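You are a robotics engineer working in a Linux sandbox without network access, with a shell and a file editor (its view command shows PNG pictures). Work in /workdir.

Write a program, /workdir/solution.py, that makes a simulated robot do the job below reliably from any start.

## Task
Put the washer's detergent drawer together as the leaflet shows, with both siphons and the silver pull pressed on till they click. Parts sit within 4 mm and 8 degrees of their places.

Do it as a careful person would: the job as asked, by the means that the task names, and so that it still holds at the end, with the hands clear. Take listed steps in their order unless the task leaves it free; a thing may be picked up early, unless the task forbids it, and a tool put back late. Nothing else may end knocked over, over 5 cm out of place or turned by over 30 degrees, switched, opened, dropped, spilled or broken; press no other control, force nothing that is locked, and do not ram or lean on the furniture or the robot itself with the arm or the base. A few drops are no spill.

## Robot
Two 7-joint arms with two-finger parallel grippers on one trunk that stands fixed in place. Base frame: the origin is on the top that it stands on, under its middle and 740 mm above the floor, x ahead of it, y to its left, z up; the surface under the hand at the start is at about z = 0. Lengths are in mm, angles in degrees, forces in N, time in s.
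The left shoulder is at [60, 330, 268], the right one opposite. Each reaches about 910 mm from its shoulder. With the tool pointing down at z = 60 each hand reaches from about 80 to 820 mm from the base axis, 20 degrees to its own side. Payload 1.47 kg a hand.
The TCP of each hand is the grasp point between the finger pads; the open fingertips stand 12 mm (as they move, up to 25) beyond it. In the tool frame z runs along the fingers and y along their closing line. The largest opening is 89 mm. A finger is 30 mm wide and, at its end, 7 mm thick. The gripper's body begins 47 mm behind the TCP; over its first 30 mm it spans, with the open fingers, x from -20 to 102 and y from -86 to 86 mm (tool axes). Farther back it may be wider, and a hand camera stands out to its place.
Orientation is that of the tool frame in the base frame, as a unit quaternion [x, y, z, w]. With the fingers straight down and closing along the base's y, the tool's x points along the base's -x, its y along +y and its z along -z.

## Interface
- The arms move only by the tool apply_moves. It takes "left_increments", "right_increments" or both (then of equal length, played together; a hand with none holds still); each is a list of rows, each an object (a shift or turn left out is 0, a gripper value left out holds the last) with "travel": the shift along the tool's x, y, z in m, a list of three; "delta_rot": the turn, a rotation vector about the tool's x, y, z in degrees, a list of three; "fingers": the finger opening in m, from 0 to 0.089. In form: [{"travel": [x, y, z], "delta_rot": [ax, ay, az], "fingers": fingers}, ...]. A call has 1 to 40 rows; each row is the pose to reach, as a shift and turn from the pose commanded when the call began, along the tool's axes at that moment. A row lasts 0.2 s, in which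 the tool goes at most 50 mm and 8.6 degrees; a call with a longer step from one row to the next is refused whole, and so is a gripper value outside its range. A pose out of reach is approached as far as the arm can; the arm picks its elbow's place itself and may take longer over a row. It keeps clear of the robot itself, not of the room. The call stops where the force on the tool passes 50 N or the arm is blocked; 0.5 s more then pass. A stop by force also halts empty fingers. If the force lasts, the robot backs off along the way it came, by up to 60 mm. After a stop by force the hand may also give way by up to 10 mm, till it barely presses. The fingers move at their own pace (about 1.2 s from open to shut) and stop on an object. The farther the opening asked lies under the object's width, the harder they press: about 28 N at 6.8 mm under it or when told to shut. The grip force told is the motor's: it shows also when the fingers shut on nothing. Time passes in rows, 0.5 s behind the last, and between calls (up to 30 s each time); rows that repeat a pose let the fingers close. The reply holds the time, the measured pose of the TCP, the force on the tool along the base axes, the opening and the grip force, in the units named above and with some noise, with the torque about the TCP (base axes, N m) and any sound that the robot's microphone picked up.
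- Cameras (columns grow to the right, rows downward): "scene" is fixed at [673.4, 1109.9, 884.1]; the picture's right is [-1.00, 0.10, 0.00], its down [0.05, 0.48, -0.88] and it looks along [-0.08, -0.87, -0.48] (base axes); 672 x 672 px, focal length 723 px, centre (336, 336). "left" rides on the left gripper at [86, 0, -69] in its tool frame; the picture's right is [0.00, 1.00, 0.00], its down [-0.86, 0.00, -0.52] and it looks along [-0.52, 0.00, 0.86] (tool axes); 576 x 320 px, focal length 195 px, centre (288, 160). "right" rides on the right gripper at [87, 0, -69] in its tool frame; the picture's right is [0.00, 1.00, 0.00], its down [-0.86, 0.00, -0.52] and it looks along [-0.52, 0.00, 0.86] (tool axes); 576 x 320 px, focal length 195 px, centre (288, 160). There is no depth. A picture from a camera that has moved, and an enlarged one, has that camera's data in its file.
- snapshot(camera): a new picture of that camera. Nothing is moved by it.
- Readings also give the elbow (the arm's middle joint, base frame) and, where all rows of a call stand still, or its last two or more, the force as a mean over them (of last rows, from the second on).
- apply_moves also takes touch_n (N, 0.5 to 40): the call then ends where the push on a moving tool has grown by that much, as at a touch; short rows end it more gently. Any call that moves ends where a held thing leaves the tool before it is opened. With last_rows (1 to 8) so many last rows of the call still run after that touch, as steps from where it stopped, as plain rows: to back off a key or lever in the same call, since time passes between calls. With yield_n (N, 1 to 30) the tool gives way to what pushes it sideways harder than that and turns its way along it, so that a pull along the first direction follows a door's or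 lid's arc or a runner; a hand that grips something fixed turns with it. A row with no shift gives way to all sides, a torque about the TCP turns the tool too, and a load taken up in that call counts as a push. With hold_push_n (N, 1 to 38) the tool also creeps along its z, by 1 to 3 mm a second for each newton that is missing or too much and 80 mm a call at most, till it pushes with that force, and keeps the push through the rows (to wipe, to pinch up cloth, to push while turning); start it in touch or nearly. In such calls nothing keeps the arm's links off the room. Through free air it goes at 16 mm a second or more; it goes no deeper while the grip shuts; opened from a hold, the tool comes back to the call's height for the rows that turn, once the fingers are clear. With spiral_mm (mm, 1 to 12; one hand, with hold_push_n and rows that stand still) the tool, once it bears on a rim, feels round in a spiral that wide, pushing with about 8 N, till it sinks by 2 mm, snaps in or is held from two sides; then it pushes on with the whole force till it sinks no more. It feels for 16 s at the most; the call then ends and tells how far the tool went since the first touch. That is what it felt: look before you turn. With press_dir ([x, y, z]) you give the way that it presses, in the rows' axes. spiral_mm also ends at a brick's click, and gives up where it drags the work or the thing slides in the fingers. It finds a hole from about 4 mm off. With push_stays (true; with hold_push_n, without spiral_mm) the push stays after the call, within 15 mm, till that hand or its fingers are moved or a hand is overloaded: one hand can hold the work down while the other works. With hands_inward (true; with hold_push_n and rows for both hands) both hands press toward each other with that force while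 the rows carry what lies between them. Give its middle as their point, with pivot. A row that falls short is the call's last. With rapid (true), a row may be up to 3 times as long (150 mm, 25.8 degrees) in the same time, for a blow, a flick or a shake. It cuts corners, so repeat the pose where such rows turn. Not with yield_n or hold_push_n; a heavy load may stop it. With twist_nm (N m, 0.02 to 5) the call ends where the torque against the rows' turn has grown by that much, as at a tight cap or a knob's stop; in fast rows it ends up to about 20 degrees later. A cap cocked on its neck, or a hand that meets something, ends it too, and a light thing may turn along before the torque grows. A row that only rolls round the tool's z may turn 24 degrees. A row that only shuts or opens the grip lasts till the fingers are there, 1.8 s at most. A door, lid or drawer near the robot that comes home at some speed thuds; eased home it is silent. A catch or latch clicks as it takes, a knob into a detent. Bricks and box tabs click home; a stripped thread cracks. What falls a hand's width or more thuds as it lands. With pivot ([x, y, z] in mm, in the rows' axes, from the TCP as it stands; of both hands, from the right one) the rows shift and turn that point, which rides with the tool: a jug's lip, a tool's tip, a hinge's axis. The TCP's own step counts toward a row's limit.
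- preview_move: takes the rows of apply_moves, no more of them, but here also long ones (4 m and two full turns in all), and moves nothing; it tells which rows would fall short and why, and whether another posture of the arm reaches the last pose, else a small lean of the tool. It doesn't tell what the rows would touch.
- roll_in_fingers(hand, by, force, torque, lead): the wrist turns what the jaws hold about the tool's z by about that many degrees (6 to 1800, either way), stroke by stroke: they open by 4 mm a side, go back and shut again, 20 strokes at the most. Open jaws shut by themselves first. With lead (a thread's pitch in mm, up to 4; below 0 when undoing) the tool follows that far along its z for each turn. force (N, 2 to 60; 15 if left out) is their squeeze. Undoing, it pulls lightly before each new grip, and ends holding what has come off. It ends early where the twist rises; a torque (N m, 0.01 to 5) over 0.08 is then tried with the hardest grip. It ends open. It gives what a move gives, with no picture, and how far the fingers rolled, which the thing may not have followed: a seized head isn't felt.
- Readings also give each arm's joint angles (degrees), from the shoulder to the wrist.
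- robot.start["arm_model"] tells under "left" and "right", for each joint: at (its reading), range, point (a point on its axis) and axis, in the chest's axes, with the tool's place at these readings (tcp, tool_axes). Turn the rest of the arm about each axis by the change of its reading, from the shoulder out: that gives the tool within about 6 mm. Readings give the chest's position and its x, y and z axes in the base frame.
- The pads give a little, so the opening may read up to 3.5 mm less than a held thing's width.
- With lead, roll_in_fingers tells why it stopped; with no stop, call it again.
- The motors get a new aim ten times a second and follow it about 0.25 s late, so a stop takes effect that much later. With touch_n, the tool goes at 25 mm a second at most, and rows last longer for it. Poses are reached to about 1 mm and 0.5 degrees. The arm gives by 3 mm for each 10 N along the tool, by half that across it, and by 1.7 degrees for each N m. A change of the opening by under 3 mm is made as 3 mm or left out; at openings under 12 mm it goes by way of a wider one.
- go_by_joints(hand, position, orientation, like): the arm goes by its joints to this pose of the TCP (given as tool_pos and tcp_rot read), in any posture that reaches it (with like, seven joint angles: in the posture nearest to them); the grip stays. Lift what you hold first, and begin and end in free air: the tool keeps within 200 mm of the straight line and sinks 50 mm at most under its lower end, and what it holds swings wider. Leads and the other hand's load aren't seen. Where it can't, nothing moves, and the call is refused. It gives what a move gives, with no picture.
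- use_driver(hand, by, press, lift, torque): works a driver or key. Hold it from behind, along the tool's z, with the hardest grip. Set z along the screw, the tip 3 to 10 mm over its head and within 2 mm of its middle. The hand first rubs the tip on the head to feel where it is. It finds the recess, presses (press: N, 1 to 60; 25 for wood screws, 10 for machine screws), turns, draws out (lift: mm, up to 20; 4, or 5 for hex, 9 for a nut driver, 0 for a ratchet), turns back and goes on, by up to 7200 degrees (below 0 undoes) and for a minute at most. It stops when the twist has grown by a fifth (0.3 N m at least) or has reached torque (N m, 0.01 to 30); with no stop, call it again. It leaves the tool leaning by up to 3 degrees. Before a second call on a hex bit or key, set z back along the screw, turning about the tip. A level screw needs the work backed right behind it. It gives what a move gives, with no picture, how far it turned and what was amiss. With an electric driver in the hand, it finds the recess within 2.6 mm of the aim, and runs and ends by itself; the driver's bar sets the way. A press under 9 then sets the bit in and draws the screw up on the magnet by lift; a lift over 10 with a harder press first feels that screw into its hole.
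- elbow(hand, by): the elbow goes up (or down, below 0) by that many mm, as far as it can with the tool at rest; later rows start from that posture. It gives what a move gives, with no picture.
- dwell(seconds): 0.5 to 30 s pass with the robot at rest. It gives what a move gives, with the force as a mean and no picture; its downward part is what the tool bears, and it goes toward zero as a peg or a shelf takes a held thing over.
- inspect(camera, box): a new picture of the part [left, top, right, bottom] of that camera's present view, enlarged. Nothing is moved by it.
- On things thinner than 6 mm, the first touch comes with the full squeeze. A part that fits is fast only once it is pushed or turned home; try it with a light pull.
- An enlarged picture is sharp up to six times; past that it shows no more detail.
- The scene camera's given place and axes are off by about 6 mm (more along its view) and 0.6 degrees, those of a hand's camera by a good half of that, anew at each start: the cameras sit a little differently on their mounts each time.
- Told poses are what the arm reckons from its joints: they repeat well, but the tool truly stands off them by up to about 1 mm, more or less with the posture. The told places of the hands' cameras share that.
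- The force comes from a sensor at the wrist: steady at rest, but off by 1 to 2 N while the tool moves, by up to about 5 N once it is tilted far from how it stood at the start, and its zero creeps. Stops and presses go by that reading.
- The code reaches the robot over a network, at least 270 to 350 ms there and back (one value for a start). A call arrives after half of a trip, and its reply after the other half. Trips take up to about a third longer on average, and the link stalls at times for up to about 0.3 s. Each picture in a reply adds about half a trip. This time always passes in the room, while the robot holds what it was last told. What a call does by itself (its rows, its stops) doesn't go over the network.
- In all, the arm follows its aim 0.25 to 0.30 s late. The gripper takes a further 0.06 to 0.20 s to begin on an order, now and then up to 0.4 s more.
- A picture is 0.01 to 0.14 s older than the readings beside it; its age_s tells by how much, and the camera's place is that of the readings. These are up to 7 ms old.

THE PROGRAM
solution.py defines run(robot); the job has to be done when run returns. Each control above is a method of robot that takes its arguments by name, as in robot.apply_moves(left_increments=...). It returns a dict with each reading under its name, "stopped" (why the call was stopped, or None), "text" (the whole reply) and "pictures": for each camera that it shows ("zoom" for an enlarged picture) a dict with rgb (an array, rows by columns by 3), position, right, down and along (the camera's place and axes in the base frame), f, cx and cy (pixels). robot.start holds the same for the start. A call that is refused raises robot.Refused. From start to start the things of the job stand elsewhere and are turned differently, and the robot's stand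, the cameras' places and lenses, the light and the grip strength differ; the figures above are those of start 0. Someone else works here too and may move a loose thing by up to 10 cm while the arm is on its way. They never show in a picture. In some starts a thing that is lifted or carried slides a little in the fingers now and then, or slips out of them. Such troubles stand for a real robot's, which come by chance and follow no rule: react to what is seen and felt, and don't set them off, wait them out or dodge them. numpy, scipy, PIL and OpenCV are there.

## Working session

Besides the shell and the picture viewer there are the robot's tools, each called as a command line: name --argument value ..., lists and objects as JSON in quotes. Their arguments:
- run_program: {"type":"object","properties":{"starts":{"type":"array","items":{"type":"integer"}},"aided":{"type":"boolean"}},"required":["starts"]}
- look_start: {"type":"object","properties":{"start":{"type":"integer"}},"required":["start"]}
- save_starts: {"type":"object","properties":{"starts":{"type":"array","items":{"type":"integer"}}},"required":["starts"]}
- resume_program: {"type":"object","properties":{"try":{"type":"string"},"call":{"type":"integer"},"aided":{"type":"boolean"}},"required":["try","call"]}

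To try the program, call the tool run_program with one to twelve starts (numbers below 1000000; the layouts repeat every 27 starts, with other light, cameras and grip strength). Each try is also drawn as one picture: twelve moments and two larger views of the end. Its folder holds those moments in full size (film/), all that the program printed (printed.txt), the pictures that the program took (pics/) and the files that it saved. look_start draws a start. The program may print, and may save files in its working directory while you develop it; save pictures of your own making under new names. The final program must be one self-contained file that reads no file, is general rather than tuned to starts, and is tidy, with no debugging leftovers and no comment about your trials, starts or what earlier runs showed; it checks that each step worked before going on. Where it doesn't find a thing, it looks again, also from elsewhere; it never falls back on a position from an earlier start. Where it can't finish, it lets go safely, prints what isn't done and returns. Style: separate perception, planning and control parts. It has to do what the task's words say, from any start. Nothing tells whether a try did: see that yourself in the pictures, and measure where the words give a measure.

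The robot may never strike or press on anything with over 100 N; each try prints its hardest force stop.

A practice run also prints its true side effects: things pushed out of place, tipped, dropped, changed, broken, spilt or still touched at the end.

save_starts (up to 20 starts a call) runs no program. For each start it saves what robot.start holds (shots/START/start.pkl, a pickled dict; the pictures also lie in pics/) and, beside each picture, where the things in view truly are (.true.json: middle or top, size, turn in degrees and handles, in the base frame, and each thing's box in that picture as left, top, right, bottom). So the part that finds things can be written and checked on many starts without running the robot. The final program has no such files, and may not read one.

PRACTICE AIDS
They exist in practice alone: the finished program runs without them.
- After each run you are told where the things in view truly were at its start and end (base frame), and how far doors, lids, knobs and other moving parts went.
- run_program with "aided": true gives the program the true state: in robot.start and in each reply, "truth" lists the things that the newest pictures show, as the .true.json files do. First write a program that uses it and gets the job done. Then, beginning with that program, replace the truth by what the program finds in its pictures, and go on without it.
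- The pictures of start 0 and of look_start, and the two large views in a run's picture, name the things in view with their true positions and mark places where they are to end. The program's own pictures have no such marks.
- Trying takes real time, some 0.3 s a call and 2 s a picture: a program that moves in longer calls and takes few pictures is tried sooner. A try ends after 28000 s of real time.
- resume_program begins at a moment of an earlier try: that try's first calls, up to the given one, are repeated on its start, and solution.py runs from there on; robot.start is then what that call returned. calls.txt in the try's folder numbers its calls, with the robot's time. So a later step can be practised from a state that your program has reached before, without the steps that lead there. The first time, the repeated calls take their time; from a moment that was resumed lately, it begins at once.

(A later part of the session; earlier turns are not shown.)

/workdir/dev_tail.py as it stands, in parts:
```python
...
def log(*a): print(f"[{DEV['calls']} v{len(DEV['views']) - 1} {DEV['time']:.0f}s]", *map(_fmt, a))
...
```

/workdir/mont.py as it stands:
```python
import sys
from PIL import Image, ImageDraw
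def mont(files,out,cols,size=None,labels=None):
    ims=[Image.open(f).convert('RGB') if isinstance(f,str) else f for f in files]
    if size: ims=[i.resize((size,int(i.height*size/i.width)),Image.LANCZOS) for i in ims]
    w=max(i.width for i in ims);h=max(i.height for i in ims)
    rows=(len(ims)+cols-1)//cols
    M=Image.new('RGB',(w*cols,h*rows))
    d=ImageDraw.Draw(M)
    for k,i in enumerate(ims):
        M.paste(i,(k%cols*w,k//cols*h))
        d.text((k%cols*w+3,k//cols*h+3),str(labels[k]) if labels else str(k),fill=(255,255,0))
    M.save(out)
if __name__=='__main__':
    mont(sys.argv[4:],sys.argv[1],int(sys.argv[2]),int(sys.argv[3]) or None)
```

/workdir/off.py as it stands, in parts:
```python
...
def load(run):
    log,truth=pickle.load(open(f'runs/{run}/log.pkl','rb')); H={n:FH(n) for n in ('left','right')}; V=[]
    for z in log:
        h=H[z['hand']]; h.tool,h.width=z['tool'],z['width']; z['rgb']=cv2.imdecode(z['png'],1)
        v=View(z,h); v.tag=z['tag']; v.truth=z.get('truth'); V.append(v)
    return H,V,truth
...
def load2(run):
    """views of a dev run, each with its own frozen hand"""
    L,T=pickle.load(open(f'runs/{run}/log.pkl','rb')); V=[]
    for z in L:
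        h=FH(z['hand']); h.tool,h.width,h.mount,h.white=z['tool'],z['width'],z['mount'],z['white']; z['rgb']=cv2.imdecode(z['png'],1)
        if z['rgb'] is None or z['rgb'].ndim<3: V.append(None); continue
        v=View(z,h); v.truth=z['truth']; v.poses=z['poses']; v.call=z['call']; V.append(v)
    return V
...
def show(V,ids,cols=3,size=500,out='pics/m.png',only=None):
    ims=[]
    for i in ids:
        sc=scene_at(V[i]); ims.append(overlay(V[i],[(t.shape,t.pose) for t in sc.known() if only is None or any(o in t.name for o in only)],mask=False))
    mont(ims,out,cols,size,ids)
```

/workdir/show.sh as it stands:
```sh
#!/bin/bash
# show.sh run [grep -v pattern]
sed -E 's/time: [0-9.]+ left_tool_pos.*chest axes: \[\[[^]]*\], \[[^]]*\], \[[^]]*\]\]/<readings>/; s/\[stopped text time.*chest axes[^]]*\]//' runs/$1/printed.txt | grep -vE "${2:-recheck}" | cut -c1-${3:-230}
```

run_program --starts '[1,3]' --aided true

```text
start 1: the program ran to its end; ended at 854 s after 463 calls; force stops 0; side effects: none; picture: runs/016_start1/film.png
truly, at the start (base frame, mm): detergent drawer shell middle [542.0, 7.0, 20.0], turned 86.0 degrees; teal flap middle [604.0, -199.0, 35.0], turned 92.0 degrees; dark sieve middle [607.0, -299.0, 35.0], turned 92.0 degrees; orange flap middle [615.0, 195.0, 35.0], turned 90.0 degrees; gel cup middle [481.0, 216.0, 32.0], turned -180.0 degrees; slotted cover middle [455.0, 295.0, 27.0], turned 90.0 degrees; release catch middle [657.0, 159.0, 32.0], turned -53.0 degrees; drawer front panel middle [432.0, -255.0, 43.0], turned 92.0 degrees; blue siphon middle [671.0, 273.0, 14.0], turned -55.0 degrees; pink siphon middle [562.0, 166.0, 20.0], turned -49.0 degrees; silver drawer pull middle [507.0, -195.0,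 19.0], turned -147.0 degrees; insert board middle [530.0, 245.0, 11.0], turned 90.0 degrees; detergent drawer leaflet middle [212.0, 45.0, 133.0], turned 85.0 degrees; panel board middle [531.0, -252.0, 11.0], turned 92.0 degrees
truly, at the end (base frame, mm): detergent drawer shell middle [543.0, 6.0, 20.0], turned 87.0 degrees; teal flap middle [538.0, -44.0, 31.0], turned 86.0 degrees; dark sieve middle [471.0, -40.0, 31.0], turned 87.0 degrees; orange flap middle [571.0, 64.0, 31.0], turned 87.0 degrees; gel cup middle [598.0, -48.0, 28.0], turned 87.0 degrees; slotted cover middle [601.0, 13.0, 44.0], turned 87.0 degrees; release catch middle [519.0, 17.0, 28.0], turned -93.0 degrees; drawer front panel middle [662.0, -1.0, 36.0], turned 87.0 degrees; blue siphon middle [465.0, 21.0, 32.0], turned 63.0 degrees; pink siphon middle [491.0, 69.0, 32.0], turned -121.0 degrees; silver drawer pull middle [671.0, -1.0, 60.0], turned 87.0 degrees
 there.
[411 v152 759s] find silver pull 25 0.43 [1.15 1.09 0.81 0.77] |T d=[ 1.1 99.6 41. ] tilt 47/0 dyaw -22.8
[415 v154 768s] find silver pull 170 0.70 [2.01 1.96 1.38 1.38] |T d=[ 0. -0.2 -0.3] tilt 0/0 dyaw 0.5
[424 v158 785s] find silver pull 25 0.82 [2.45 2.45 2.45 2.17] |T d=[-0.3 -0.3 -0.4] tilt 1/0 dyaw 0.2
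[425 v159 785s] recheck leaflet 0.67 285.00 |T d=[-2.1 -0.7 0.2] tilt 0/0 dyaw 0.7
[425 v159 785s] recheck insert board 0.78 305.50 |T d=[-1. -0.2 -0.4] tilt 0/0 dyaw -0.1
[425 v159 785s] recheck panel board 0.84 344.00 |T d=[-0.7 0. -0.4] tilt 0/0 dyaw -0.2
[425 v159 785s] recheck shell 0.51 963.00 |T d=[-0.1 -0.3 0.1] tilt 0/0 dyaw -0.4
[425 v159 785s] plan right to seat cost 4.4 grip 0.1 w32 pick tilt 1 camup True open 48 c1.5 | place tilt 2 open 48 drop 0 c2.8
[429 v160 797s] glance silver pull 0.82 [ 0.21 0.03 0.45 -0.12 0.49 0.07] |T d=[-0. -0.3 0.1] tilt 1/0 dyaw 0.3
[431 v160 801s] settled 2 [0.02 0.39 0.26]
[432 v160 804s] down [ 0.14 0.53 0.21 -0.09 -0.06 -0.05]
[433 v160 806s] shut 32.00 [ 0.5 -0.3 0.5]
[435 v161 808s] held 0.73 32.00 [-0.8 0.84 0.03 0.23 0.58 0.33] |T d=[-0.2 -0.8 0.6] tilt 0/0 dyaw -0.1
[438 v162 814s] held 0.73 32.00 [ 0.27 -0.1 -0.27 -0.03 0.11 0.13] |T d=[-0.5 -0.7 -0.6] tilt 2/1 dyaw 0.4
[439 v163 814s] glance front panel 0.61 [ 0.34 0.02 0. -0. 0. 0.05] |T d=[-0. -0.4 0.6] tilt 2/2 dyaw -0.6
[440 v163 817s] settled 1 [0.62 0.14 0.85]
[441 v164 817s] held 0.77 32.00 [ 0.94 -0.22 0.24 -0.08 0.29 0.18] |T d=[-0.3 -1.2 -0.6] tilt 2/1 dyaw 0.3
[442 v165 817s] glance front panel 0.74 [ 0.28 -0.18 0. -0. 0. 0.24] |T d=[-0.1 -0.5 0.6] tilt 2/2 dyaw -0.4
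[445 v165 823s] settled 3 [0.22 0.16 0.55]
[446 v165 827s] lead 15.78 False [ 0.4 -0.1 0.1] [ -1.15 0.41 -15.78 -0.02 -0.09 -0.2 ]
[447 v165 830s] in 0.88 False [-0.5 -0.3 3.4] [-0.69 0.25 -0.88 0.07 -0.01 -0.2 ]
[452 v166 837s] glance silver pull 0.79 [ 0.56 -0.33 2.08 0.22 0.04 0.51] |T d=[-0. -1.8 1.4] tilt 2/2 dyaw 0.1
[453 v166 840s] settled 1 [0.17 0.25 0.24]
[454 v166 843s] touch -1.34 [-0.3 -0.9 3.1]
[455 v166 845s] press -1.64 [-2.6 -1.8 7.4]
[456 v166 846s] press -1.74 [-2.4 -1.7 9.2]
[457 v166 848s] SOUND heard snap
[457 v166 848s] press -2.54 [-3.8 -2.4 11.7]
[459 v167 850s] glance shell 0.78 [ 1.58 0.03 -0.01 0. -0. 0.19] |T d=[-0.5 -0.3 0.1] tilt 0/0 dyaw -0.3
[460 v168 850s] glance silver pull 0.81 [-0.05 -0.23 1.08 -0. 0. 0.16] |T d=[-0. -1.2 1.4] tilt 2/2 dyaw -0.0
[460 v168 850s] CHECK silver pull True [0.21 1.08 0.16]
[461 v168 854s] END real 982s

start 3: the program ran to its end; ended at 940 s after 523 calls; force stops 0; side effects: none; picture: runs/016_start3/film.png
truly, at the start (base frame, mm): detergent drawer shell middle [520.0, 23.0, 20.0], turned 78.0 degrees; teal flap middle [605.0, -170.0, 35.0], turned 90.0 degrees; dark sieve middle [605.0, -270.0, 35.0], turned 90.0 degrees; orange flap middle [605.0, 243.0, 35.0], turned 94.0 degrees; gel cup middle [435.0, 231.0, 32.0], turned 94.0 degrees; slotted cover middle [438.0, 332.0, 27.0], turned 94.0 degrees; release catch middle [632.0, 250.0, 32.0], turned 108.0 degrees; drawer front panel middle [487.0, -194.0, 43.0], turned 92.0 degrees; blue siphon middle [556.0, 296.0, 18.0], turned -99.0 degrees; pink siphon middle [513.0, 307.0, 20.0], turned 114.0 degrees; silver drawer pull middle [557.0, -239.0, 19.0], turned 97.0 degrees; detergent drawer leaflet middle [209.0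, -71.0, 133.0], turned 92.0 degrees; insert board middle [516.0, 287.0, 11.0], turned 94.0 degrees; panel board middle [530.0, -220.0, 11.0], turned 90.0 degrees
truly, at the end (base frame, mm): detergent drawer shell middle [522.0, 22.0, 20.0], turned 77.0 degrees; teal flap middle [510.0, -26.0, 31.0], turned 77.0 degrees; dark sieve middle [443.0, -11.0, 31.0], turned 77.0 degrees; orange flap middle [559.0, 76.0, 31.0], turned 77.0 degrees; gel cup middle [567.0, -40.0, 28.0], turned 78.0 degrees; slotted cover middle [581.0, 19.0, 44.0], turned 77.0 degrees; release catch middle [500.0, 38.0, 28.0], turned 78.0 degrees; drawer front panel middle [638.0, -4.0, 36.0], turned 77.0 degrees; blue siphon middle [448.0, 49.0, 32.0], turned 86.0 degrees; pink siphon middle [481.0, 93.0, 32.0], turned -105.0 degrees; silver drawer pull middle [647.0, -6.0, 60.0], turned 77.0 degrees; insert board middle [516.0, 287.0, 11.0], turned 94.0 degrees
8 v179 864s] glance front panel 0.82 [-0.32 -0.55 1.28 -0.01 1.71 0.12] |T d=[ 0.1 -1.1 -0.1] tilt 2/1 dyaw -0.2
[478 v179 864s] CHECK front panel True [0.90 1.25 1.71]
[478 v179 864s] CHECKPOINT silver pull real 1009s
[486 v183 876s] find silver pull 25 0.71 [2.31 2.26 2.25 2.22] |T d=[-0.7 -0.3 -1.3] tilt 4/0 dyaw 0.3
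[487 v184 876s] recheck leaflet 0.65 158.00 |T d=[-0.1 0.3 -0.1] tilt 0/0 dyaw 0.1
[487 v184 876s] recheck insert board 0.77 235.50 |T d=[ 0.1 0. -0.5] tilt 0/0 dyaw -0.2
[487 v184 876s] recheck panel board 0.78 232.50 |T d=[-0.3 -0.4 -0.8] tilt 0/0 dyaw -0.1
[487 v184 876s] recheck shell 0.54 555.50 |T d=[ 0.1 -0.4 -0.4] tilt 0/0 dyaw -0.3
[487 v184 876s] plan right to seat cost 6.6 grip 0.4 w32 pick tilt 8 camup True open 48 c1.2 | place tilt 7 open 48 drop 0 c4.6
[491 v185 886s] glance silver pull 0.81 [ 0.5 0.59 0.66 -0.15 -0.18 -0.62] |T d=[-0.3 0.3 -0.6] tilt 4/0 dyaw -0.3
[491 v185 886s] settled 0 [0.1 0.73 1.35]
[492 v185 889s] down [ 0.77 0.1 -0.49 -0.39 0.05 -0.19]
[493 v185 891s] shut 32.00 [-0.2 0. 0.1]
[495 v186 893s] held 0.64 32.00 [-0.08 0.42 -0.02 -0.1 -0.27 0.4 ] |T d=[-0.1 -0.4 -0.4] tilt 3/0 dyaw -0.5
[498 v187 896s] held 0.69 32.00 [ 0.43 0.27 -0.03 0.04 0.1 -0.13] |T d=[-0.3 0.3 0.2] tilt 2/2 dyaw -0.2
[499 v188 896s] glance front panel 0.58 [ 0.49 0.79 0.02 -0. 0.01 -0.02] |T d=[ 0.6 -0.3 -0.1] tilt 2/1 dyaw -0.2
[500 v188 899s] settled 1 [0.48 0.15 0.4 ]
[501 v189 899s] held 0.70 32.00 [-0.16 0.11 -0.19 -0.02 -0.08 -0.4 ] |T d=[-0.9 0.1 0.1] tilt 2/2 dyaw 0.2
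[502 v190 899s] glance front panel 0.68 [ 0.35 0.58 0. 0. 0. -0.13] |T d=[ 0.4 -0.6 -0.1] tilt 2/1 dyaw -0.3
[507 v190 910s] settled 5 [0.16 0.11 0.31]
[508 v190 913s] lead 15.95 False [-0.2 0.1 -0.3] [ -0.72 -0.17 -15.95 0.06 -0.03 -0.07]
[509 v190 917s] in 1.86 True [-1.4 0.1 1.8] [ 0.07 -0.88 -1.86 0.05 -0.19 -0.08]
[514 v191 924s] glance silver pull 0.81 [ 1.21 0.71 0.71 -0.12 0.05 -0.22] |T d=[-0. 1.2 1.2] tilt 2/2 dyaw 0.4
[515 v191 926s] settled 1 [0.43 0.08 0.09]
[516 v191 930s] touch 1.22 [-0.3 0. 1.1]
[517 v191 931s] press 1.12 [0.3 0.4 3. ]
[518 v191 933s] press 0.82 [-1.8 -0.5 6.7]
[519 v191 934s] SOUND heard snap
[519 v191 934s] press 0.12 [-3.4 -1.2 8.8]
[521 v192 936s] glance shell 0.79 [ 1.96 0.9 -0. -0. 0.01 -0.18] |T d=[ 0. 0.5 -0.4] tilt 0/0 dyaw 0.5
[522 v193 936s] glance silver pull 0.84 [ 0.1 0.2 1.63 0.49 -0.38 0.02] |T d=[0.7 1.1 1.3] tilt 1/2 dyaw 0.5
[522 v193 936s] CHECK silver pull True [0.12 1.66 0.62]
[523 v193 940s] END real 1089s
```

```bash
cd /workdir; ./show.sh 016_start1 'recheck|settled|press|glance|held|down|shut' 190
```

```text
[17 v7 33s] find insert board 550 0.52 [1.93 1.87 1.64 1.61] |T d=[-7.1 -0.3 0. ] tilt 0/0 dyaw -0.2
[17 v7 33s] find panel board 550 0.47 [1.78 1.62 1.30 1.21] |T d=[-3.5 -2.6 0.2] tilt 0/0 dyaw -0.1
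[17 v7 33s] find shell 550 0.46 [1.93 1.42 1.23 1.08] |T d=[-8.1 0.9 -0.2] tilt 0/0 dyaw 0.0
[17 v7 33s] find leaflet 550 0.61 [1.77 1.28 1.21 1.16] |T d=[-8. 0.6 -0.5] tilt 0/0 dyaw -0.3
[25 v11 75s] calibrate right [0.77 0.72 0.74 0.76] [-1.96 -2.02 4.05 0.18 0.01 -0.09] |T d=[-0.8 -0.7 -0.2] tilt 0/0 dyaw 0.3
[40 v18 109s] calibrate left [0.74 0.75 0.78 0.76] [-1.75 -4.27 -4.04 0.23 0.2 -0.18] |T d=[-1.1 0.1 -0.2] tilt 0/0 dyaw 0.3
[46 v21 118s] boards [[0.64 0.60] [0.48 0.44]]
[46 v21 118s] find leaflet 30 0.85 [2.37 2.35 1.40 0.68] |T d=[-1.1 0.3 0.2] tilt 0/0 dyaw -0.3
[46 v21 118s] find pink siphon 240 0.67 [2.32 2.32 1.84 1.83] |T d=[ 0. 0. -0.4] tilt 87/87 dyaw 3.9
[46 v21 118s] find blue siphon 240 0.58 [1.81 1.49 1.45 1.41] |T d=[-0.3 -0.9 1. ] tilt 73/75 dyaw -3.5
[46 v21 118s] find release catch 240 0.70 [2.53 2.53 1.80 1.78] |T d=[-0.5 0.1 -0.3] tilt 1/0 dyaw 0.8
[46 v21 118s] find orange flap 240 0.66 [2.14 2.14 1.63 1.30] |T d=[-0.4 -0.3 -0.7] tilt 0/0 dyaw -0.1
[46 v21 118s] find teal flap 240 0.73 [2.65 2.65 2.64 2.64] |T d=[ 0.2 -0.7 -0.7] tilt 1/0 dyaw 0.1
[46 v21 118s] find dark sieve 240 0.61 [1.93 1.67 1.44 1.18] |T d=[ 0.1 -0.8 -1.3] tilt 0/0 dyaw -0.3
[46 v21 118s] find slotted cover 240 0.64 [2.04 1.62 1.37 1.15] |T d=[-0.7 0.9 1.9] tilt 4/0 dyaw -0.0
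[46 v21 118s] find gel cup 240 0.68 [2.57 2.56 2.28 2.28] |T d=[-0.8 0.1 -0.2] tilt 1/0 dyaw -0.2
[46 v21 118s] find front panel 240 0.71 [2.39 2.39 2.07 2.07] |T d=[-0.6 -0. -0.1] tilt 0/0 dyaw -0.3
[46 v21 118s] find silver pull 240 0.62 [2.22 2.20 1.53 1.53] |T d=[-0.9 -0.5 -0.2] tilt 4/0 dyaw 0.6
[46 v21 118s] CHECKPOINT pink siphon real 157s
[53 v25 155s] find pink siphon 25 0.86 [2.67 2.67 2.67 2.67] |T d=[ 0. 0.1 -0.4] tilt 86/87 dyaw 4.2
[54 v26 155s] plan left to seat cost 11.0 grip 1.1 w25 pick tilt 26 camup False open 41 c1.8 | place tilt 60 open 35 drop 8 c4.1
[64 v28 179s] refused it found no way there; nothing moved [ 6.7 5.2 19.7 126.8 -38.5 39.7 -95.2] [ 64.6 40.9 -15.74 85.28 -35.48 95.05 135. ]
[75 v32 201s] lead 20.97 False [ 0. -0.9 -0.5] [ 0.04 0.26 -20.97 -0.05 0.18 0.19]
[76 v32 204s] in 6.56 False [-0.3 -0.8 -0.3] [ 0.13 0.29 -6.56 -0.01 0.21 0.12]
[85 v33 221s] touch 1.20 [-0.1 -0.4 0.3]
[89 v33 227s] SOUND heard snap
[92 v35 229s] CHECK pink siphon True [0.35 -0.35 0.83]
[92 v35 229s] CHECKPOINT blue siphon real 256s
[100 v39 239s] find blue siphon 25 0.83 [2.66 2.65 2.06 1.93] |T d=[-0.1 -0.4 0.2] tilt 75/75 dyaw 2.2
[101 v40 239s] plan left to seat cost 11.5 grip 1.4 w21 pick tilt 15 camup False open 37 c3.5 | place tilt 60 open 31 drop 0 c2.7
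[111 v42 266s] refused it found no way there; nothing moved [ 31.4 19.3 -30. 108.6 19.7 41.6 153.2] [ -14.94 16.76 30.4 120.46 58.69 66.37 -129. ]
[121 v46 286s] lead 20.89 False [2. 0.3 0.3] [ 0.05 -0.4 -20.89 -0.31 0.28 -0.29]
[122 v46 291s] in 1.19 True [2.1 0.2 1.2] [-0.45 -0.4 -1.19 -0.31 0.28 -0.29]
[131 v47 308s] touch 2.71 [ 0.1 -0.8 -0.2]
[136 v47 315s] SOUND heard snap
[139 v49 317s] CHECK blue siphon True [0.43 -0.02 0.53]
[139 v49 317s] CHECKPOINT release catch real 367s
[148 v53 330s] find release catch 25 0.80 [2.71 2.71 2.71 2.68] |T d=[-0.6 0.2 -0.3] tilt 0/0 dyaw 0.9
[149 v54 330s] plan left to seat cost 3.4 grip 0.1 w16 pick tilt 8 camup True open 32 c1.6 | place tilt 8 open 32 drop 0 c1.5
[170 v60 368s] lead 23.21 False [ 0.2 -0.6 -0.9] [ -0.06 -0.19 -23.21 0.14 0.14 0.07]
[171 v60 373s] in 0.61 True [ 0.3 -0.4 0.4] [-0.86 -0.09 -0.61 0.14 0.14 0.07]
[175 v62 377s] CHECK release catch True [0.26 0.80 0.27]
[175 v62 377s] CHECKPOINT orange flap real 434s
[184 v66 388s] find orange flap 25 0.75 [2.40 2.40 2.39 2.38] |T d=[-0.6 -0.3 -1.2] tilt 1/0 dyaw 0.2
[185 v67 388s] plan left to seat cost 2.2 grip 0.1 w4 pick tilt 1 camup False open 20 c1.0 | place tilt 0 open 20 drop 0 c1.2
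[204 v73 419s] lead 31.20 False [ 0.2 -0.8 -1.1] [ -0.64 0.26 -31.2 0.1 0.09 0.14]
[205 v73 426s] in 0.70 True [ 0.4 -0.7 -0.2] [-0.56 -0.04 -0.7 0.09 -0.07 0.14]
[209 v75 430s] CHECK orange flap True [0.20 0.88 0.66]
[209 v75 430s] CHECKPOINT teal flap real 489s
[218 v79 444s] find teal flap 25 0.88 [2.83 2.82 2.82 2.82] |T d=[ 0.1 -0.7 -0.8] tilt 0/0 dyaw -0.1
[219 v80 444s] plan right to seat cost 2.3 grip 0.0 w4 pick tilt 0 camup False open 20 c1.1 | place tilt 0 open 20 drop 0 c1.2
[237 v86 474s] lead 30.97 False [ 0.5 -0.1 0.2] [ -0.17 -0.18 -30.97 -0.19 0.3 0.27]
[238 v86 481s] in 0.97 True [ 0.3 -0.1 0.7] [-0.47 -0.28 -0.97 -0.19 0.3 0.27]
[242 v88 485s] CHECK teal flap True [0.02 1.34 0.41]
[242 v88 485s] CHECKPOINT dark sieve real 557s
[251 v92 495s] find dark sieve 25 0.81 [2.43 2.43 2.43 2.43] |T d=[ 0.1 -0.8 -0.9] tilt 0/0 dyaw 0.1
[252 v93 495s] plan right to seat cost 2.2 grip 0.0 w4 pick tilt 0 camup False open 20 c1.0 | place tilt 0 open 20 drop 0 c1.3
[276 v99 535s] lead 30.92 False [ 0.4 -0.1 0.2] [ -0.03 0.38 -30.92 0.18 -0.22 0.2 ]
[277 v99 542s] in 1.22 True [ 0.2 -0.2 1.1] [-0.53 0.38 -1.22 0.18 -0.22 0.2 ]
[281 v101 546s] CHECK dark sieve True [0.02 1.46 0.14]
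[281 v101 546s] CHECKPOINT slotted cover real 639s
[290 v105 558s] find slotted cover 25 0.83 [2.74 2.74 2.23 0.93] |T d=[-0.8 0.2 -0.1] tilt 0/0 dyaw -0.1
[291 v106 558s] plan left to seat cost 3.6 grip 0.0 w6 pick tilt 0 camup False open 22 c1.1 | place tilt 0 open 22 drop 0 c2.4
[315 v112 602s] lead 0.57 False [ 0.1 -0.5 -0.1] [-0.25 0.08 -0.57 -0.08 0.15 -0.01]
[316 v112 603s] in 0.57 False [ 0.1 -0.4 1.6] [-0.25 0.08 -0.57 -0.08 0.15 -0.01]
[320 v114 607s] CHECK slotted cover True [0.33 -1.05 1.03]
[320 v114 607s] CHECKPOINT gel cup real 708s
[328 v118 619s] find gel cup 25 0.85 [2.90 2.90 2.87 2.87] |T d=[-0.9 0.1 0.3] tilt 0/0 dyaw 0.1
[329 v119 619s] plan left to seat cost 4.2 grip 0.0 w50 pick tilt 0 camup False open 66 c1.0 | place tilt 0 open 66 drop 0 c3.1
[346 v125 649s] lead 31.89 False [ 0.3 -0.7 -0.6] [ -0.09 0.49 -31.89 -0.37 0.11 -0.06]
[347 v125 655s] in 1.09 False [ 0.3 -1.3 2. ] [-0.94 0.96 -1.09 -0.21 0.27 -0.06]
[351 v127 659s] CHECK gel cup True [0.62 0.66 0.46]
[351 v127 659s] CHECKPOINT front panel real 754s
[361 v131 678s] find front panel 25 0.78 [2.49 2.49 2.49 2.49] |T d=[-0.2 -0.5 -0.3] tilt 0/0 dyaw -0.2
[362 v132 678s] plan right to seat cost 2.7 grip 0.0 w14 pick tilt 0 camup True open 30 c1.2 | place tilt 0 open 30 drop 0 c1.5
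[382 v140 712s] lead 13.69 False [ 0.3 -0.1 -0.5] [ -0.5 -0. -13.69 -0.32 -0.14 0.03]
[383 v140 715s] in 1.30 False [-0.2 -0.4 1.4] [-0.91 -0.3 -1.3 -0.41 -0.22 0.03]
[387 v142 720s] CHECK front panel True [0.85 1.61 1.78]
[387 v142 720s] CHECKPOINT silver pull real 831s
[395 v146 730s] find silver pull 25 0.77 [2.49 2.49 2.48 2.48] |T d=[ 0.3 -1. -0.4] tilt 2/0 dyaw 0.4
[396 v147 730s] plan right to seat cost 4.5 grip 0.2 w32 pick tilt 2 camup False open 48 c1.1 | place tilt 2 open 48 drop 0 c3.2
The silver pull: it is no longer there.
[411 v152 759s] find silver pull 25 0.43 [1.15 1.09 0.81 0.77] |T d=[ 1.1 99.6 41. ] tilt 47/0 dyaw -22.8
[415 v154 768s] find silver pull 170 0.70 [2.01 1.96 1.38 1.38] |T d=[ 0. -0.2 -0.3] tilt 0/0 dyaw 0.5
[424 v158 785s] find silver pull 25 0.82 [2.45 2.45 2.45 2.17] |T d=[-0.3 -0.3 -0.4] tilt 1/0 dyaw 0.2
[425 v159 785s] plan right to seat cost 4.4 grip 0.1 w32 pick tilt 1 camup True open 48 c1.5 | place tilt 2 open 48 drop 0 c2.8
[446 v165 827s] lead 15.78 False [ 0.4 -0.1 0.1] [ -1.15 0.41 -15.78 -0.02 -0.09 -0.2 ]
[447 v165 830s] in 0.88 False [-0.5 -0.3 3.4] [-0.69 0.25 -0.88 0.07 -0.01 -0.2 ]
[454 v166 843s] touch -1.34 [-0.3 -0.9 3.1]
[457 v166 848s] SOUND heard snap
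[460 v168 850s] CHECK silver pull True [0.21 1.08 0.16]
[461 v168 854s] END real 982s
```

View /workdir/runs/016_start1/film.png

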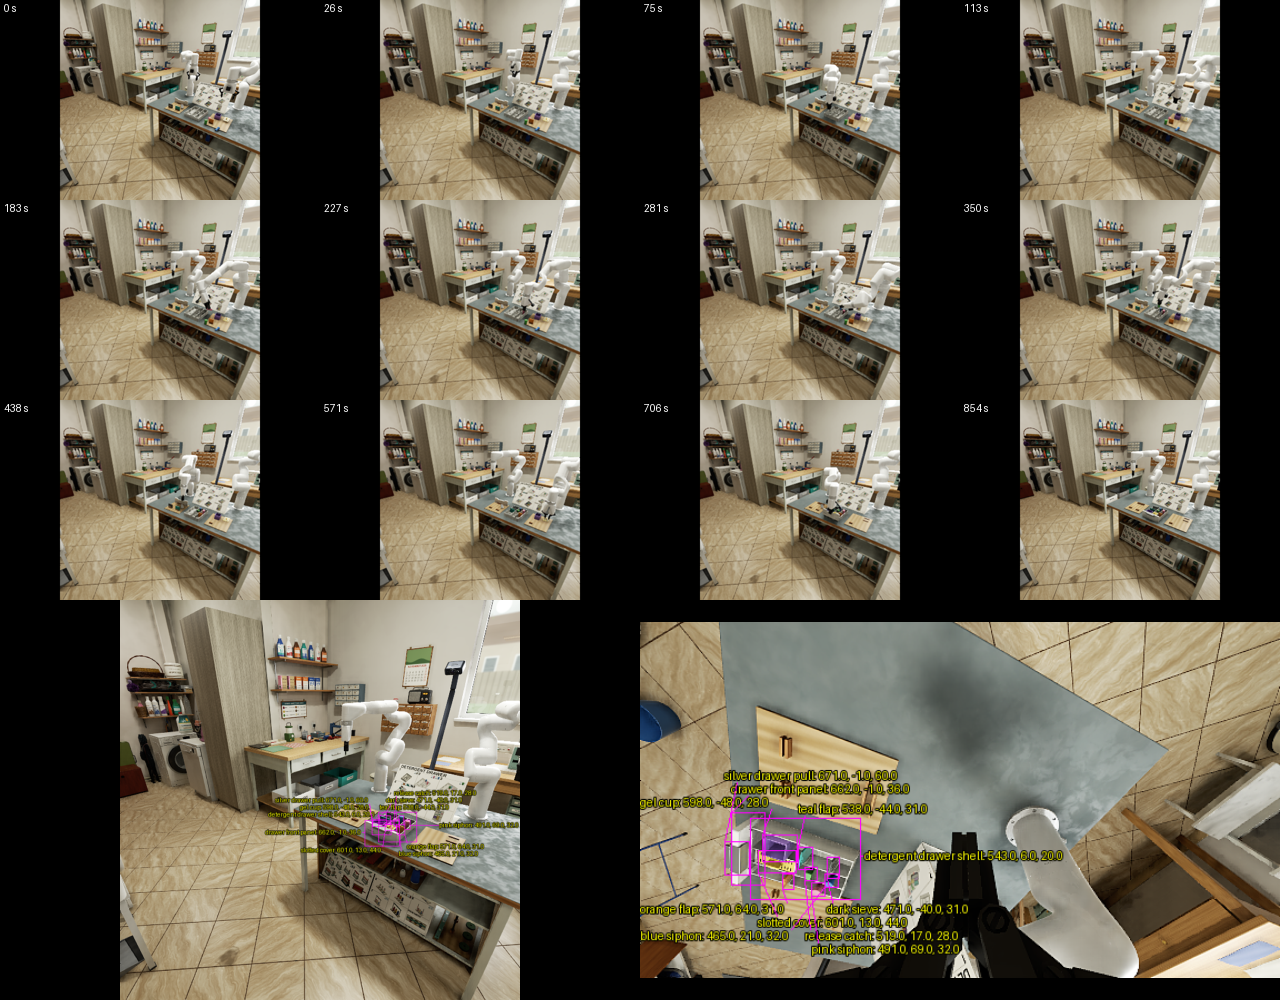

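```bash
cd /workdir; ./show.sh 016_start3 'recheck|settled|press|glance|held|down|shut|lead|CHECKPOINT|240|SOUND' 170; cat > v1.py <<'E'
exec(open('off.py').read())
V=load2(sys.argv[1]); ids=[int(a) for a in sys.argv[2].split(',')]
if len(sys.argv)>3 and sys.argv[3]=='raw': mont([Image.fromarray(V[i].rgb) for i in ids],'pics/m.png',min(3,len(ids)) if len(ids)!=4 else 2,576,ids)
else: show(V,ids,min(3,len(ids)) if len(ids)!=4 else 2,576,only=sys.argv[3].split(',') if len(sys.argv)>3 else None)
E
python v1.py 016_start1 141,163,167,168 raw
```

```text
[17 v7 32s] find insert board 550 0.43 [1.66 1.54 1.50 1.38] |T d=[ 11.9 -503.5 -0.1] tilt 0/0 dyaw -3.8
[17 v7 32s] find panel board 550 0.38 [1.39 1.35 1.18 1.11] |T d=[-10.8 503.6 -0.1] tilt 0/0 dyaw -176.3
[17 v7 32s] find shell 550 0.40 [1.67 1.35 1.02 0.89] |T d=[-0.3 4.1 -0.5] tilt 0/0 dyaw -0.1
[17 v7 32s] find leaflet 550 0.61 [1.78 1.58 1.33 1.28] |T d=[-11.9 12.5 -0.7] tilt 0/0 dyaw -3.5
[25 v11 71s] calibrate right [0.66 0.68 0.69 0.62] [ 0.71 -1.8 -9.27 -0.45 -0.36 0.07] |T d=[ 0.4 0.1 -0.6] tilt 0/0 dyaw 0.1
[41 v18 105s] calibrate left [0.76 0.77 0.80 0.79] [ 0.82 2.3 0.36 0.08 0.38 -0.42] |T d=[ 0.1 0.6 -0.6] tilt 0/0 dyaw 0.1
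[47 v21 114s] boards [[0.48 0.45] [0.62 0.64]]
[47 v21 114s] find leaflet 30 0.75 [2.09 2.08 1.32 0.64] |T d=[-11.9 7.6 -0.4] tilt 0/0 dyaw -3.0
[56 v25 158s] find silver pull 25 0.44 [1.58 1.50 1.48 1.47] |T d=[-242.2 52.1 3.9] tilt 95/0 dyaw -1.9
[60 v27 164s] find silver pull 170 0.50 [1.34 1.27 1.22 1.12] |T d=[-250.4 121.3 -3.1] tilt 75/0 dyaw -1.8
[68 v31 176s] find silver pull 25 0.63 [1.69 1.50 1.43 1.20] |T d=[-255.7 148.4 -10.6] tilt 4/0 dyaw 178.2
[77 v36 189s] find pink siphon 25 0.80 [2.43 2.42 2.42 2.42] |T d=[-0.4 0.8 -1.1] tilt 87/87 dyaw 0.4
[78 v37 189s] MOVED leaflet 0.14 80.50 |T d=[-11.9 7.6 -0.4] tilt 0/0 dyaw -3.0
[88 v41 214s] find leaflet 130 0.57 [1.87 1.39 1.36 1.32] |T d=[-0.1 0.3 -0.1] tilt 0/0 dyaw 0.1
[89 v42 214s] plan left to seat cost 13.1 grip 3.3 w25 pick tilt 42 camup False open 31 c2.9 | place tilt 45 open 41 drop 12 c4.6
[108 v48 259s] in 11.06 False [ 1.3 0.5 -1.1] [ 0.54 0.18 -11.06 -0.24 -0.26 0.24]
[117 v49 275s] touch 2.33 [-0.1 0.2 1. ]
[123 v51 281s] CHECK pink siphon True [0.22 -0.23 0.56]
[132 v55 294s] find blue siphon 25 0.87 [2.60 2.59 2.59 2.59] |T d=[-0.3 0.4 -1.2] tilt 87/87 dyaw -4.8
[133 v56 294s] plan left to seat cost 11.1 grip 4.4 w21 pick tilt 42 camup False open 37 c1.7 | place tilt 45 open 31 drop 4 c2.8
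[157 v62 343s] in 2.91 False [-0.3 0.2 0.4] [ 0.19 -0.72 -2.91 -0.06 -0.34 -0.03]
[166 v63 359s] touch 1.50 [0.2 0.2 0.3]
[173 v65 367s] CHECK blue siphon True [0.45 -0.08 0.54]
[181 v69 377s] find release catch 25 0.78 [2.30 2.30 2.30 2.28] |T d=[-0.3 -0.3 -0.3] tilt 1/0 dyaw 1.1
[182 v70 377s] plan left to seat cost 4.9 grip 0.0 w16 pick tilt 7 camup False open 22 c3.5 | place tilt 7 open 32 drop 0 c1.2
[206 v76 422s] in 1.30 True [0.2 0.5 0.4] [-0.81 0.13 -1.3 0.25 -0. -0.27]
[210 v78 426s] CHECK release catch True [0.55 0.36 1.26]
[220 v82 439s] find orange flap 25 0.75 [2.39 2.39 2.36 2.35] |T d=[ 0.3 -0.2 -1.8] tilt 1/2 dyaw 0.2
[221 v83 439s] plan left to seat cost 2.0 grip 0.1 w4 pick tilt 1 camup False open 20 c1.0 | place tilt 0 open 20 drop 0 c1.0
[244 v91 478s] CHECK orange flap True [0.16 2.27 0.65]
[252 v95 488s] find teal flap 25 0.86 [2.77 2.77 2.76 2.76] |T d=[ 0.1 -0.9 -1.1] tilt 0/0 dyaw 0.0
[253 v96 488s] MOVED silver pull 0.33 89.00 |T d=[-255.7 148.4 -10.6] tilt 4/0 dyaw 178.2
[254 v97 488s] find silver pull 25 0 [2.77 2.77 2.76 2.76] 
[259 v99 499s] find silver pull 170 0.70 [1.74 1.65 1.63 1.60] |T d=[-158.6 70.2 2.5] tilt 63/0 dyaw -4.2
[270 v103 515s] find silver pull 25 0.39 [1.11 0.94 0.90 0.88] |T d=[-135.7 34.6 29.7] tilt 13/0 dyaw -7.1
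[293 v112 554s] find silver pull 550 0.67 [2.13 2.13 1.55 1.55] |T d=[-0.5 0.5 -0.9] tilt 2/0 dyaw 0.1
[303 v116 579s] find silver pull 25 0.75 [2.45 2.44 2.44 2.44] |T d=[-0.2 -0.1 -0.7] tilt 1/0 dyaw -0.2
[304 v117 579s] plan right to seat cost 3.0 grip 0.0 w4 pick tilt 0 camup False open 20 c1.6 | place tilt 0 open 20 drop 0 c1.4
[328 v123 623s] in 1.29 False [-1.2 -0.8 3.2] [-0.68 -0.5 -1.29 -0.25 0.25 0.07]
[332 v125 627s] CHECK teal flap True [0.27 1.83 0.62]
[340 v129 638s] find dark sieve 25 0.84 [2.41 2.40 2.40 2.40] |T d=[ 0.1 -0.9 -0.6] tilt 1/0 dyaw 0.1
[341 v130 638s] plan right to seat cost 2.4 grip 0.1 w4 pick tilt 1 camup False open 20 c1.0 | place tilt 0 open 20 drop 0 c1.3
[363 v136 679s] in 1.37 True [ 0. -0.2 0.3] [-0.16 -0.23 -1.37 -0.02 -0.08 0.03]
[367 v138 683s] CHECK dark sieve True [0.17 1.96 0.28]
[376 v142 698s] find slotted cover 25 0.85 [2.75 2.75 1.24 1.20] |T d=[ 0. 0. -0.5] tilt 0/0 dyaw -0.2
[377 v143 698s] plan left to seat cost 3.1 grip 0.0 w6 pick tilt 0 camup False open 22 c1.4 | place tilt 0 open 22 drop 0 c1.6
[395 v149 731s] in 0.08 False [-0.2 0.3 2.9] [-0.46 0.61 -0.08 0.08 -0.18 0.1 ]
[399 v151 735s] CHECK slotted cover True [0.30 -1.25 0.90]
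[407 v155 745s] find gel cup 25 0.78 [2.74 2.74 2.73 2.73] |T d=[-0.2 0.5 -0.8] tilt 1/0 dyaw -0.6
[408 v156 745s] plan left to seat cost 2.9 grip 0.1 w50 pick tilt 1 camup False open 66 c1.4 | place tilt 0 open 66 drop 0 c1.4
[427 v162 785s] in 0.60 False [-0.1 0.1 3.1] [-0.12 0.72 -0.6 -0.07 0.35 -0.14]
[431 v164 789s] CHECK gel cup True [0.85 1.30 0.56]
[441 v168 803s] find front panel 25 0.75 [2.25 2.25 2.24 2.07] |T d=[ 0. -0.9 -0.5] tilt 0/0 dyaw 0.3
[442 v169 803s] plan right to seat cost 4.8 grip 0.1 w14 pick tilt 7 camup False open 30 c1.1 | place tilt 8 open 30 drop 0 c3.4
[474 v177 861s] in 1.72 False [-1.3 -0.1 2.8] [-0.03 0.53 -1.72 0.53 -0.09 0.1 ]
[478 v179 864s] CHECK front panel True [0.90 1.25 1.71]
[486 v183 876s] find silver pull 25 0.71 [2.31 2.26 2.25 2.22] |T d=[-0.7 -0.3 -1.3] tilt 4/0 dyaw 0.3
[487 v184 876s] plan right to seat cost 6.6 grip 0.4 w32 pick tilt 8 camup True open 48 c1.2 | place tilt 7 open 48 drop 0 c4.6
[509 v190 917s] in 1.86 True [-1.4 0.1 1.8] [ 0.07 -0.88 -1.86 0.05 -0.19 -0.08]
[516 v191 930s] touch 1.22 [-0.3 0. 1.1]
[522 v193 936s] CHECK silver pull True [0.12 1.66 0.62]
[523 v193 940s] END real 1089s
```

View /workdir/pics/m.png

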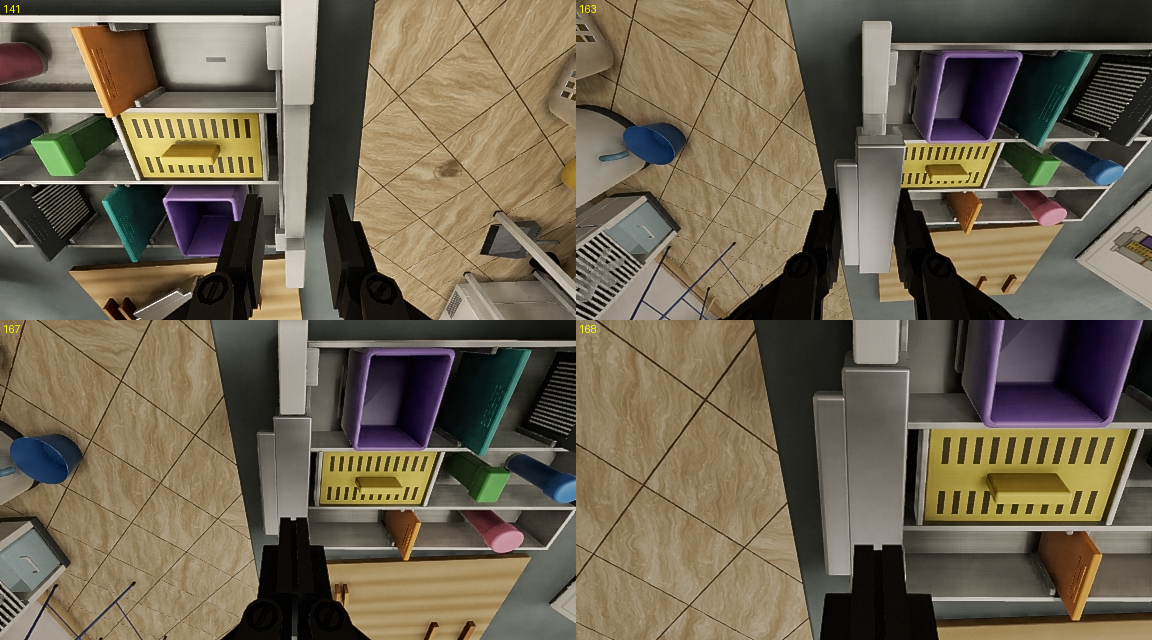

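```bash
cd /workdir; python v1.py 016_start1 63,64,65,76,77,78,89,90,91 raw; python - <<'E'
import json,glob
for s in range(27):
    T={}
    for f in glob.glob(f'/workdir/shots/{s}/pics/*.true.json'):
        d=json.load(open(f)); d=d if isinstance(d,list) else d.get('things',d)
        for t in d: T[t['name']]=t
    g=lambda n: T[n]['yaw'] if n in T else 999
    r=lambda a,b:(g(a)-g(b)+90)%360-90
    print(s,[round(x) for x in (r('orange flap','insert board'),r('teal flap','panel board'),r('dark sieve','panel board'),r('slotted cover','insert board'),r('gel cup','insert board'))],end='; ')
E
```

```text
0 [0, 0, 0, -41, -88]; 1 [0, 0, 0, 0, 90]; 2 [0, 0, 0, 227, 0]; 3 [0, 0, 0, 0, 0]; 4 [0, 0, 0, 174, 0]; 5 [0, 0, 0, 179, 0]; 6 [0, 0, 0, 259, 0]; 7 [0, 0, 0, 0, 135]; 8 [0, 0, 0, -84, 0]; 9 [0, 0, 0, -72, 0]; 10 [0, 0, 0, 29, 104]; 11 [0, 0, 0, 186, -90]; 12 [0, 0, 0, -2, 240]; 13 [0, 0, 0, 0, 54]; 14 [0, 0, 0, 152, 0]; 15 [172, 0, 0, 172, 148]; 16 [0, 0, 0, 0, 0]; 17 [0, 0, 0, 266, -28]; 18 [0, 0, 0, 156, 183]; 19 [0, 0, 0, -28, 34]; 20 [0, 0, 0, 107, 0]; 21 [0, 0, 0, 80, 95]; 22 [0, 170, 170, -84, 0]; 23 [0, 0, 0, 0, 0]; 24 [0, 0, 0, 0, 0]; 25 [0, 0, 0, 0, 206]; 26 [0, 169, 169, 136, -67]; 
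```

View /workdir/pics/m.png

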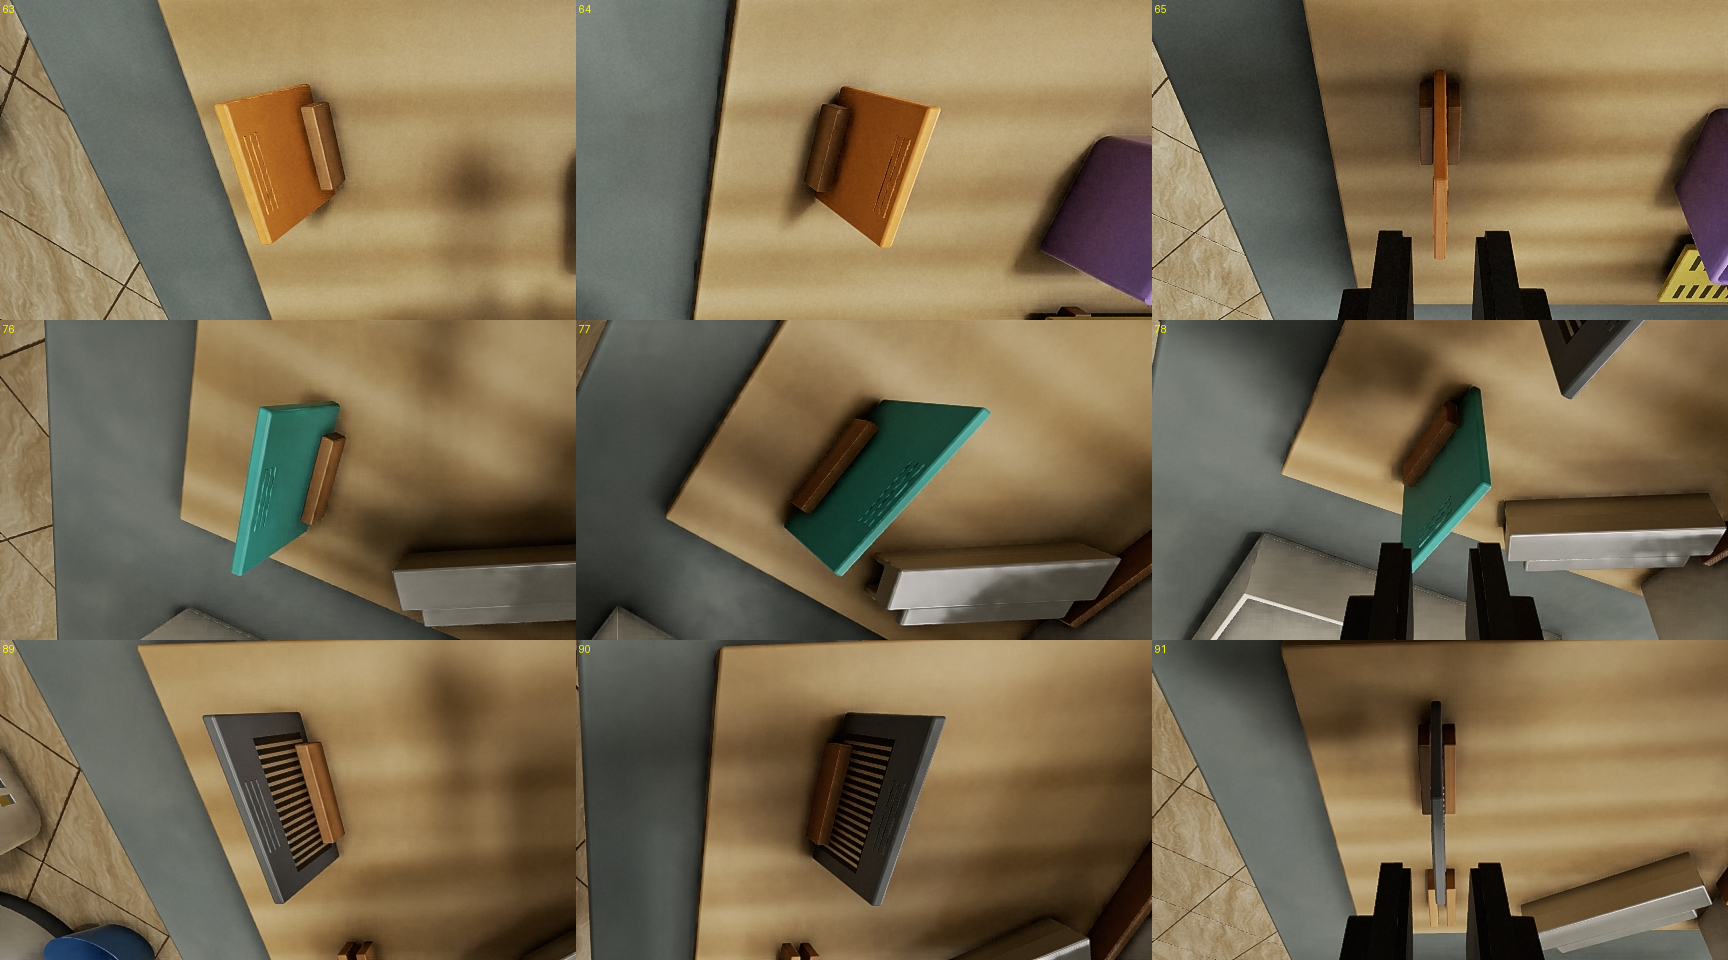

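```bash
cd /workdir; cat > tr.py <<'E'
"""tr.py run: when the true places changed"""
import pickle,sys,numpy as np
L,T=pickle.load(open(f'runs/{sys.argv[1]}/log.pkl','rb')); last={}
for i,z in enumerate(L):
    for n,t in z['truth'].items():
        if len(sys.argv)>2 and not any(a in n for a in sys.argv[2:]): continue
        c=np.r_[t['centre'],t['yaw'],t['tilt']]
        if n in last and np.abs((c-last[n][0]+180)%360-180).max()>1.5: print(f'v{last[n][1]}->v{i} call {z["call"]}',n,np.round(last[n][0]),'->',np.round(c))
        last[n]=(c,i)
E
python tr.py 016_start3 leaflet board; python tr.py 014_start3 leaflet board;python tr.py 016_start1 leaflet board;  python - <<'E'
import pickle,numpy as np
L,T=pickle.load(open('/workdir/runs/016_start3/log.pkl','rb'))
for i in range(12): print(i,L[i]['call'],L[i]['hand'],L[i]['tool'][:3,3].round(),L[i]['truth'].get('detergent drawer leaflet',{}).get('centre'))
E
head -20 runs/016_start3/calls.txt
```

```text
v5->v6 call 15 detergent drawer leaflet [209. -71. 133.  92.   0.] -> [220. -77. 133.  95.   0.]
v5->v6 call 15 detergent drawer leaflet [209. -71. 133.  92.   0.] -> [218. -76. 133.  95.   0.]
0 0 left [415. 205. 298.] [209.0, -71.0, 133.0]
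1 0 right [ 368. -134.  336.] [209.0, -71.0, 133.0]
2 6 left [360. 149. 394.] [209.0, -71.0, 133.0]
3 8 left [556. 131. 359.] [209.0, -71.0, 133.0]
4 10 left [590. 380. 335.] [209.0, -71.0, 133.0]
5 13 right [ 360. -149.  394.] [209.0, -71.0, 133.0]
6 15 right [ 556. -134.  359.] [220.0, -77.0, 133.0]
7 17 right [ 590. -380.  336.] [220.0, -77.0, 133.0]
8 19 right [491.  11. 206.] [220.0, -77.0, 133.0]
9 21 right [ 491. -107.  142.] [220.0, -77.0, 133.0]
10 23 right [653.  -1. 141.] [220.0, -77.0, 133.0]
11 25 right [476. 102. 156.] [220.0, -77.0, 133.0]
1 1.2 s apply_moves
2 2.8 s apply_moves
3 7.6 s go_by_joints
4 12.1 s go_by_joints
5 14.4 s go_by_joints
6 14.7 s snapshot
7 17.7 s go_by_joints
8 18.1 s snapshot
9 20.6 s go_by_joints
10 20.9 s snapshot
11 23.3 s go_by_joints
12 25.8 s go_by_joints
13 26.2 s snapshot
14 29.1 s go_by_joints
15 29.5 s snapshot
16 32.0 s go_by_joints
17 32.3 s snapshot
18 54.9 s go_by_joints
19 55.2 s snapshot
20 59.3 s go_by_joints
```

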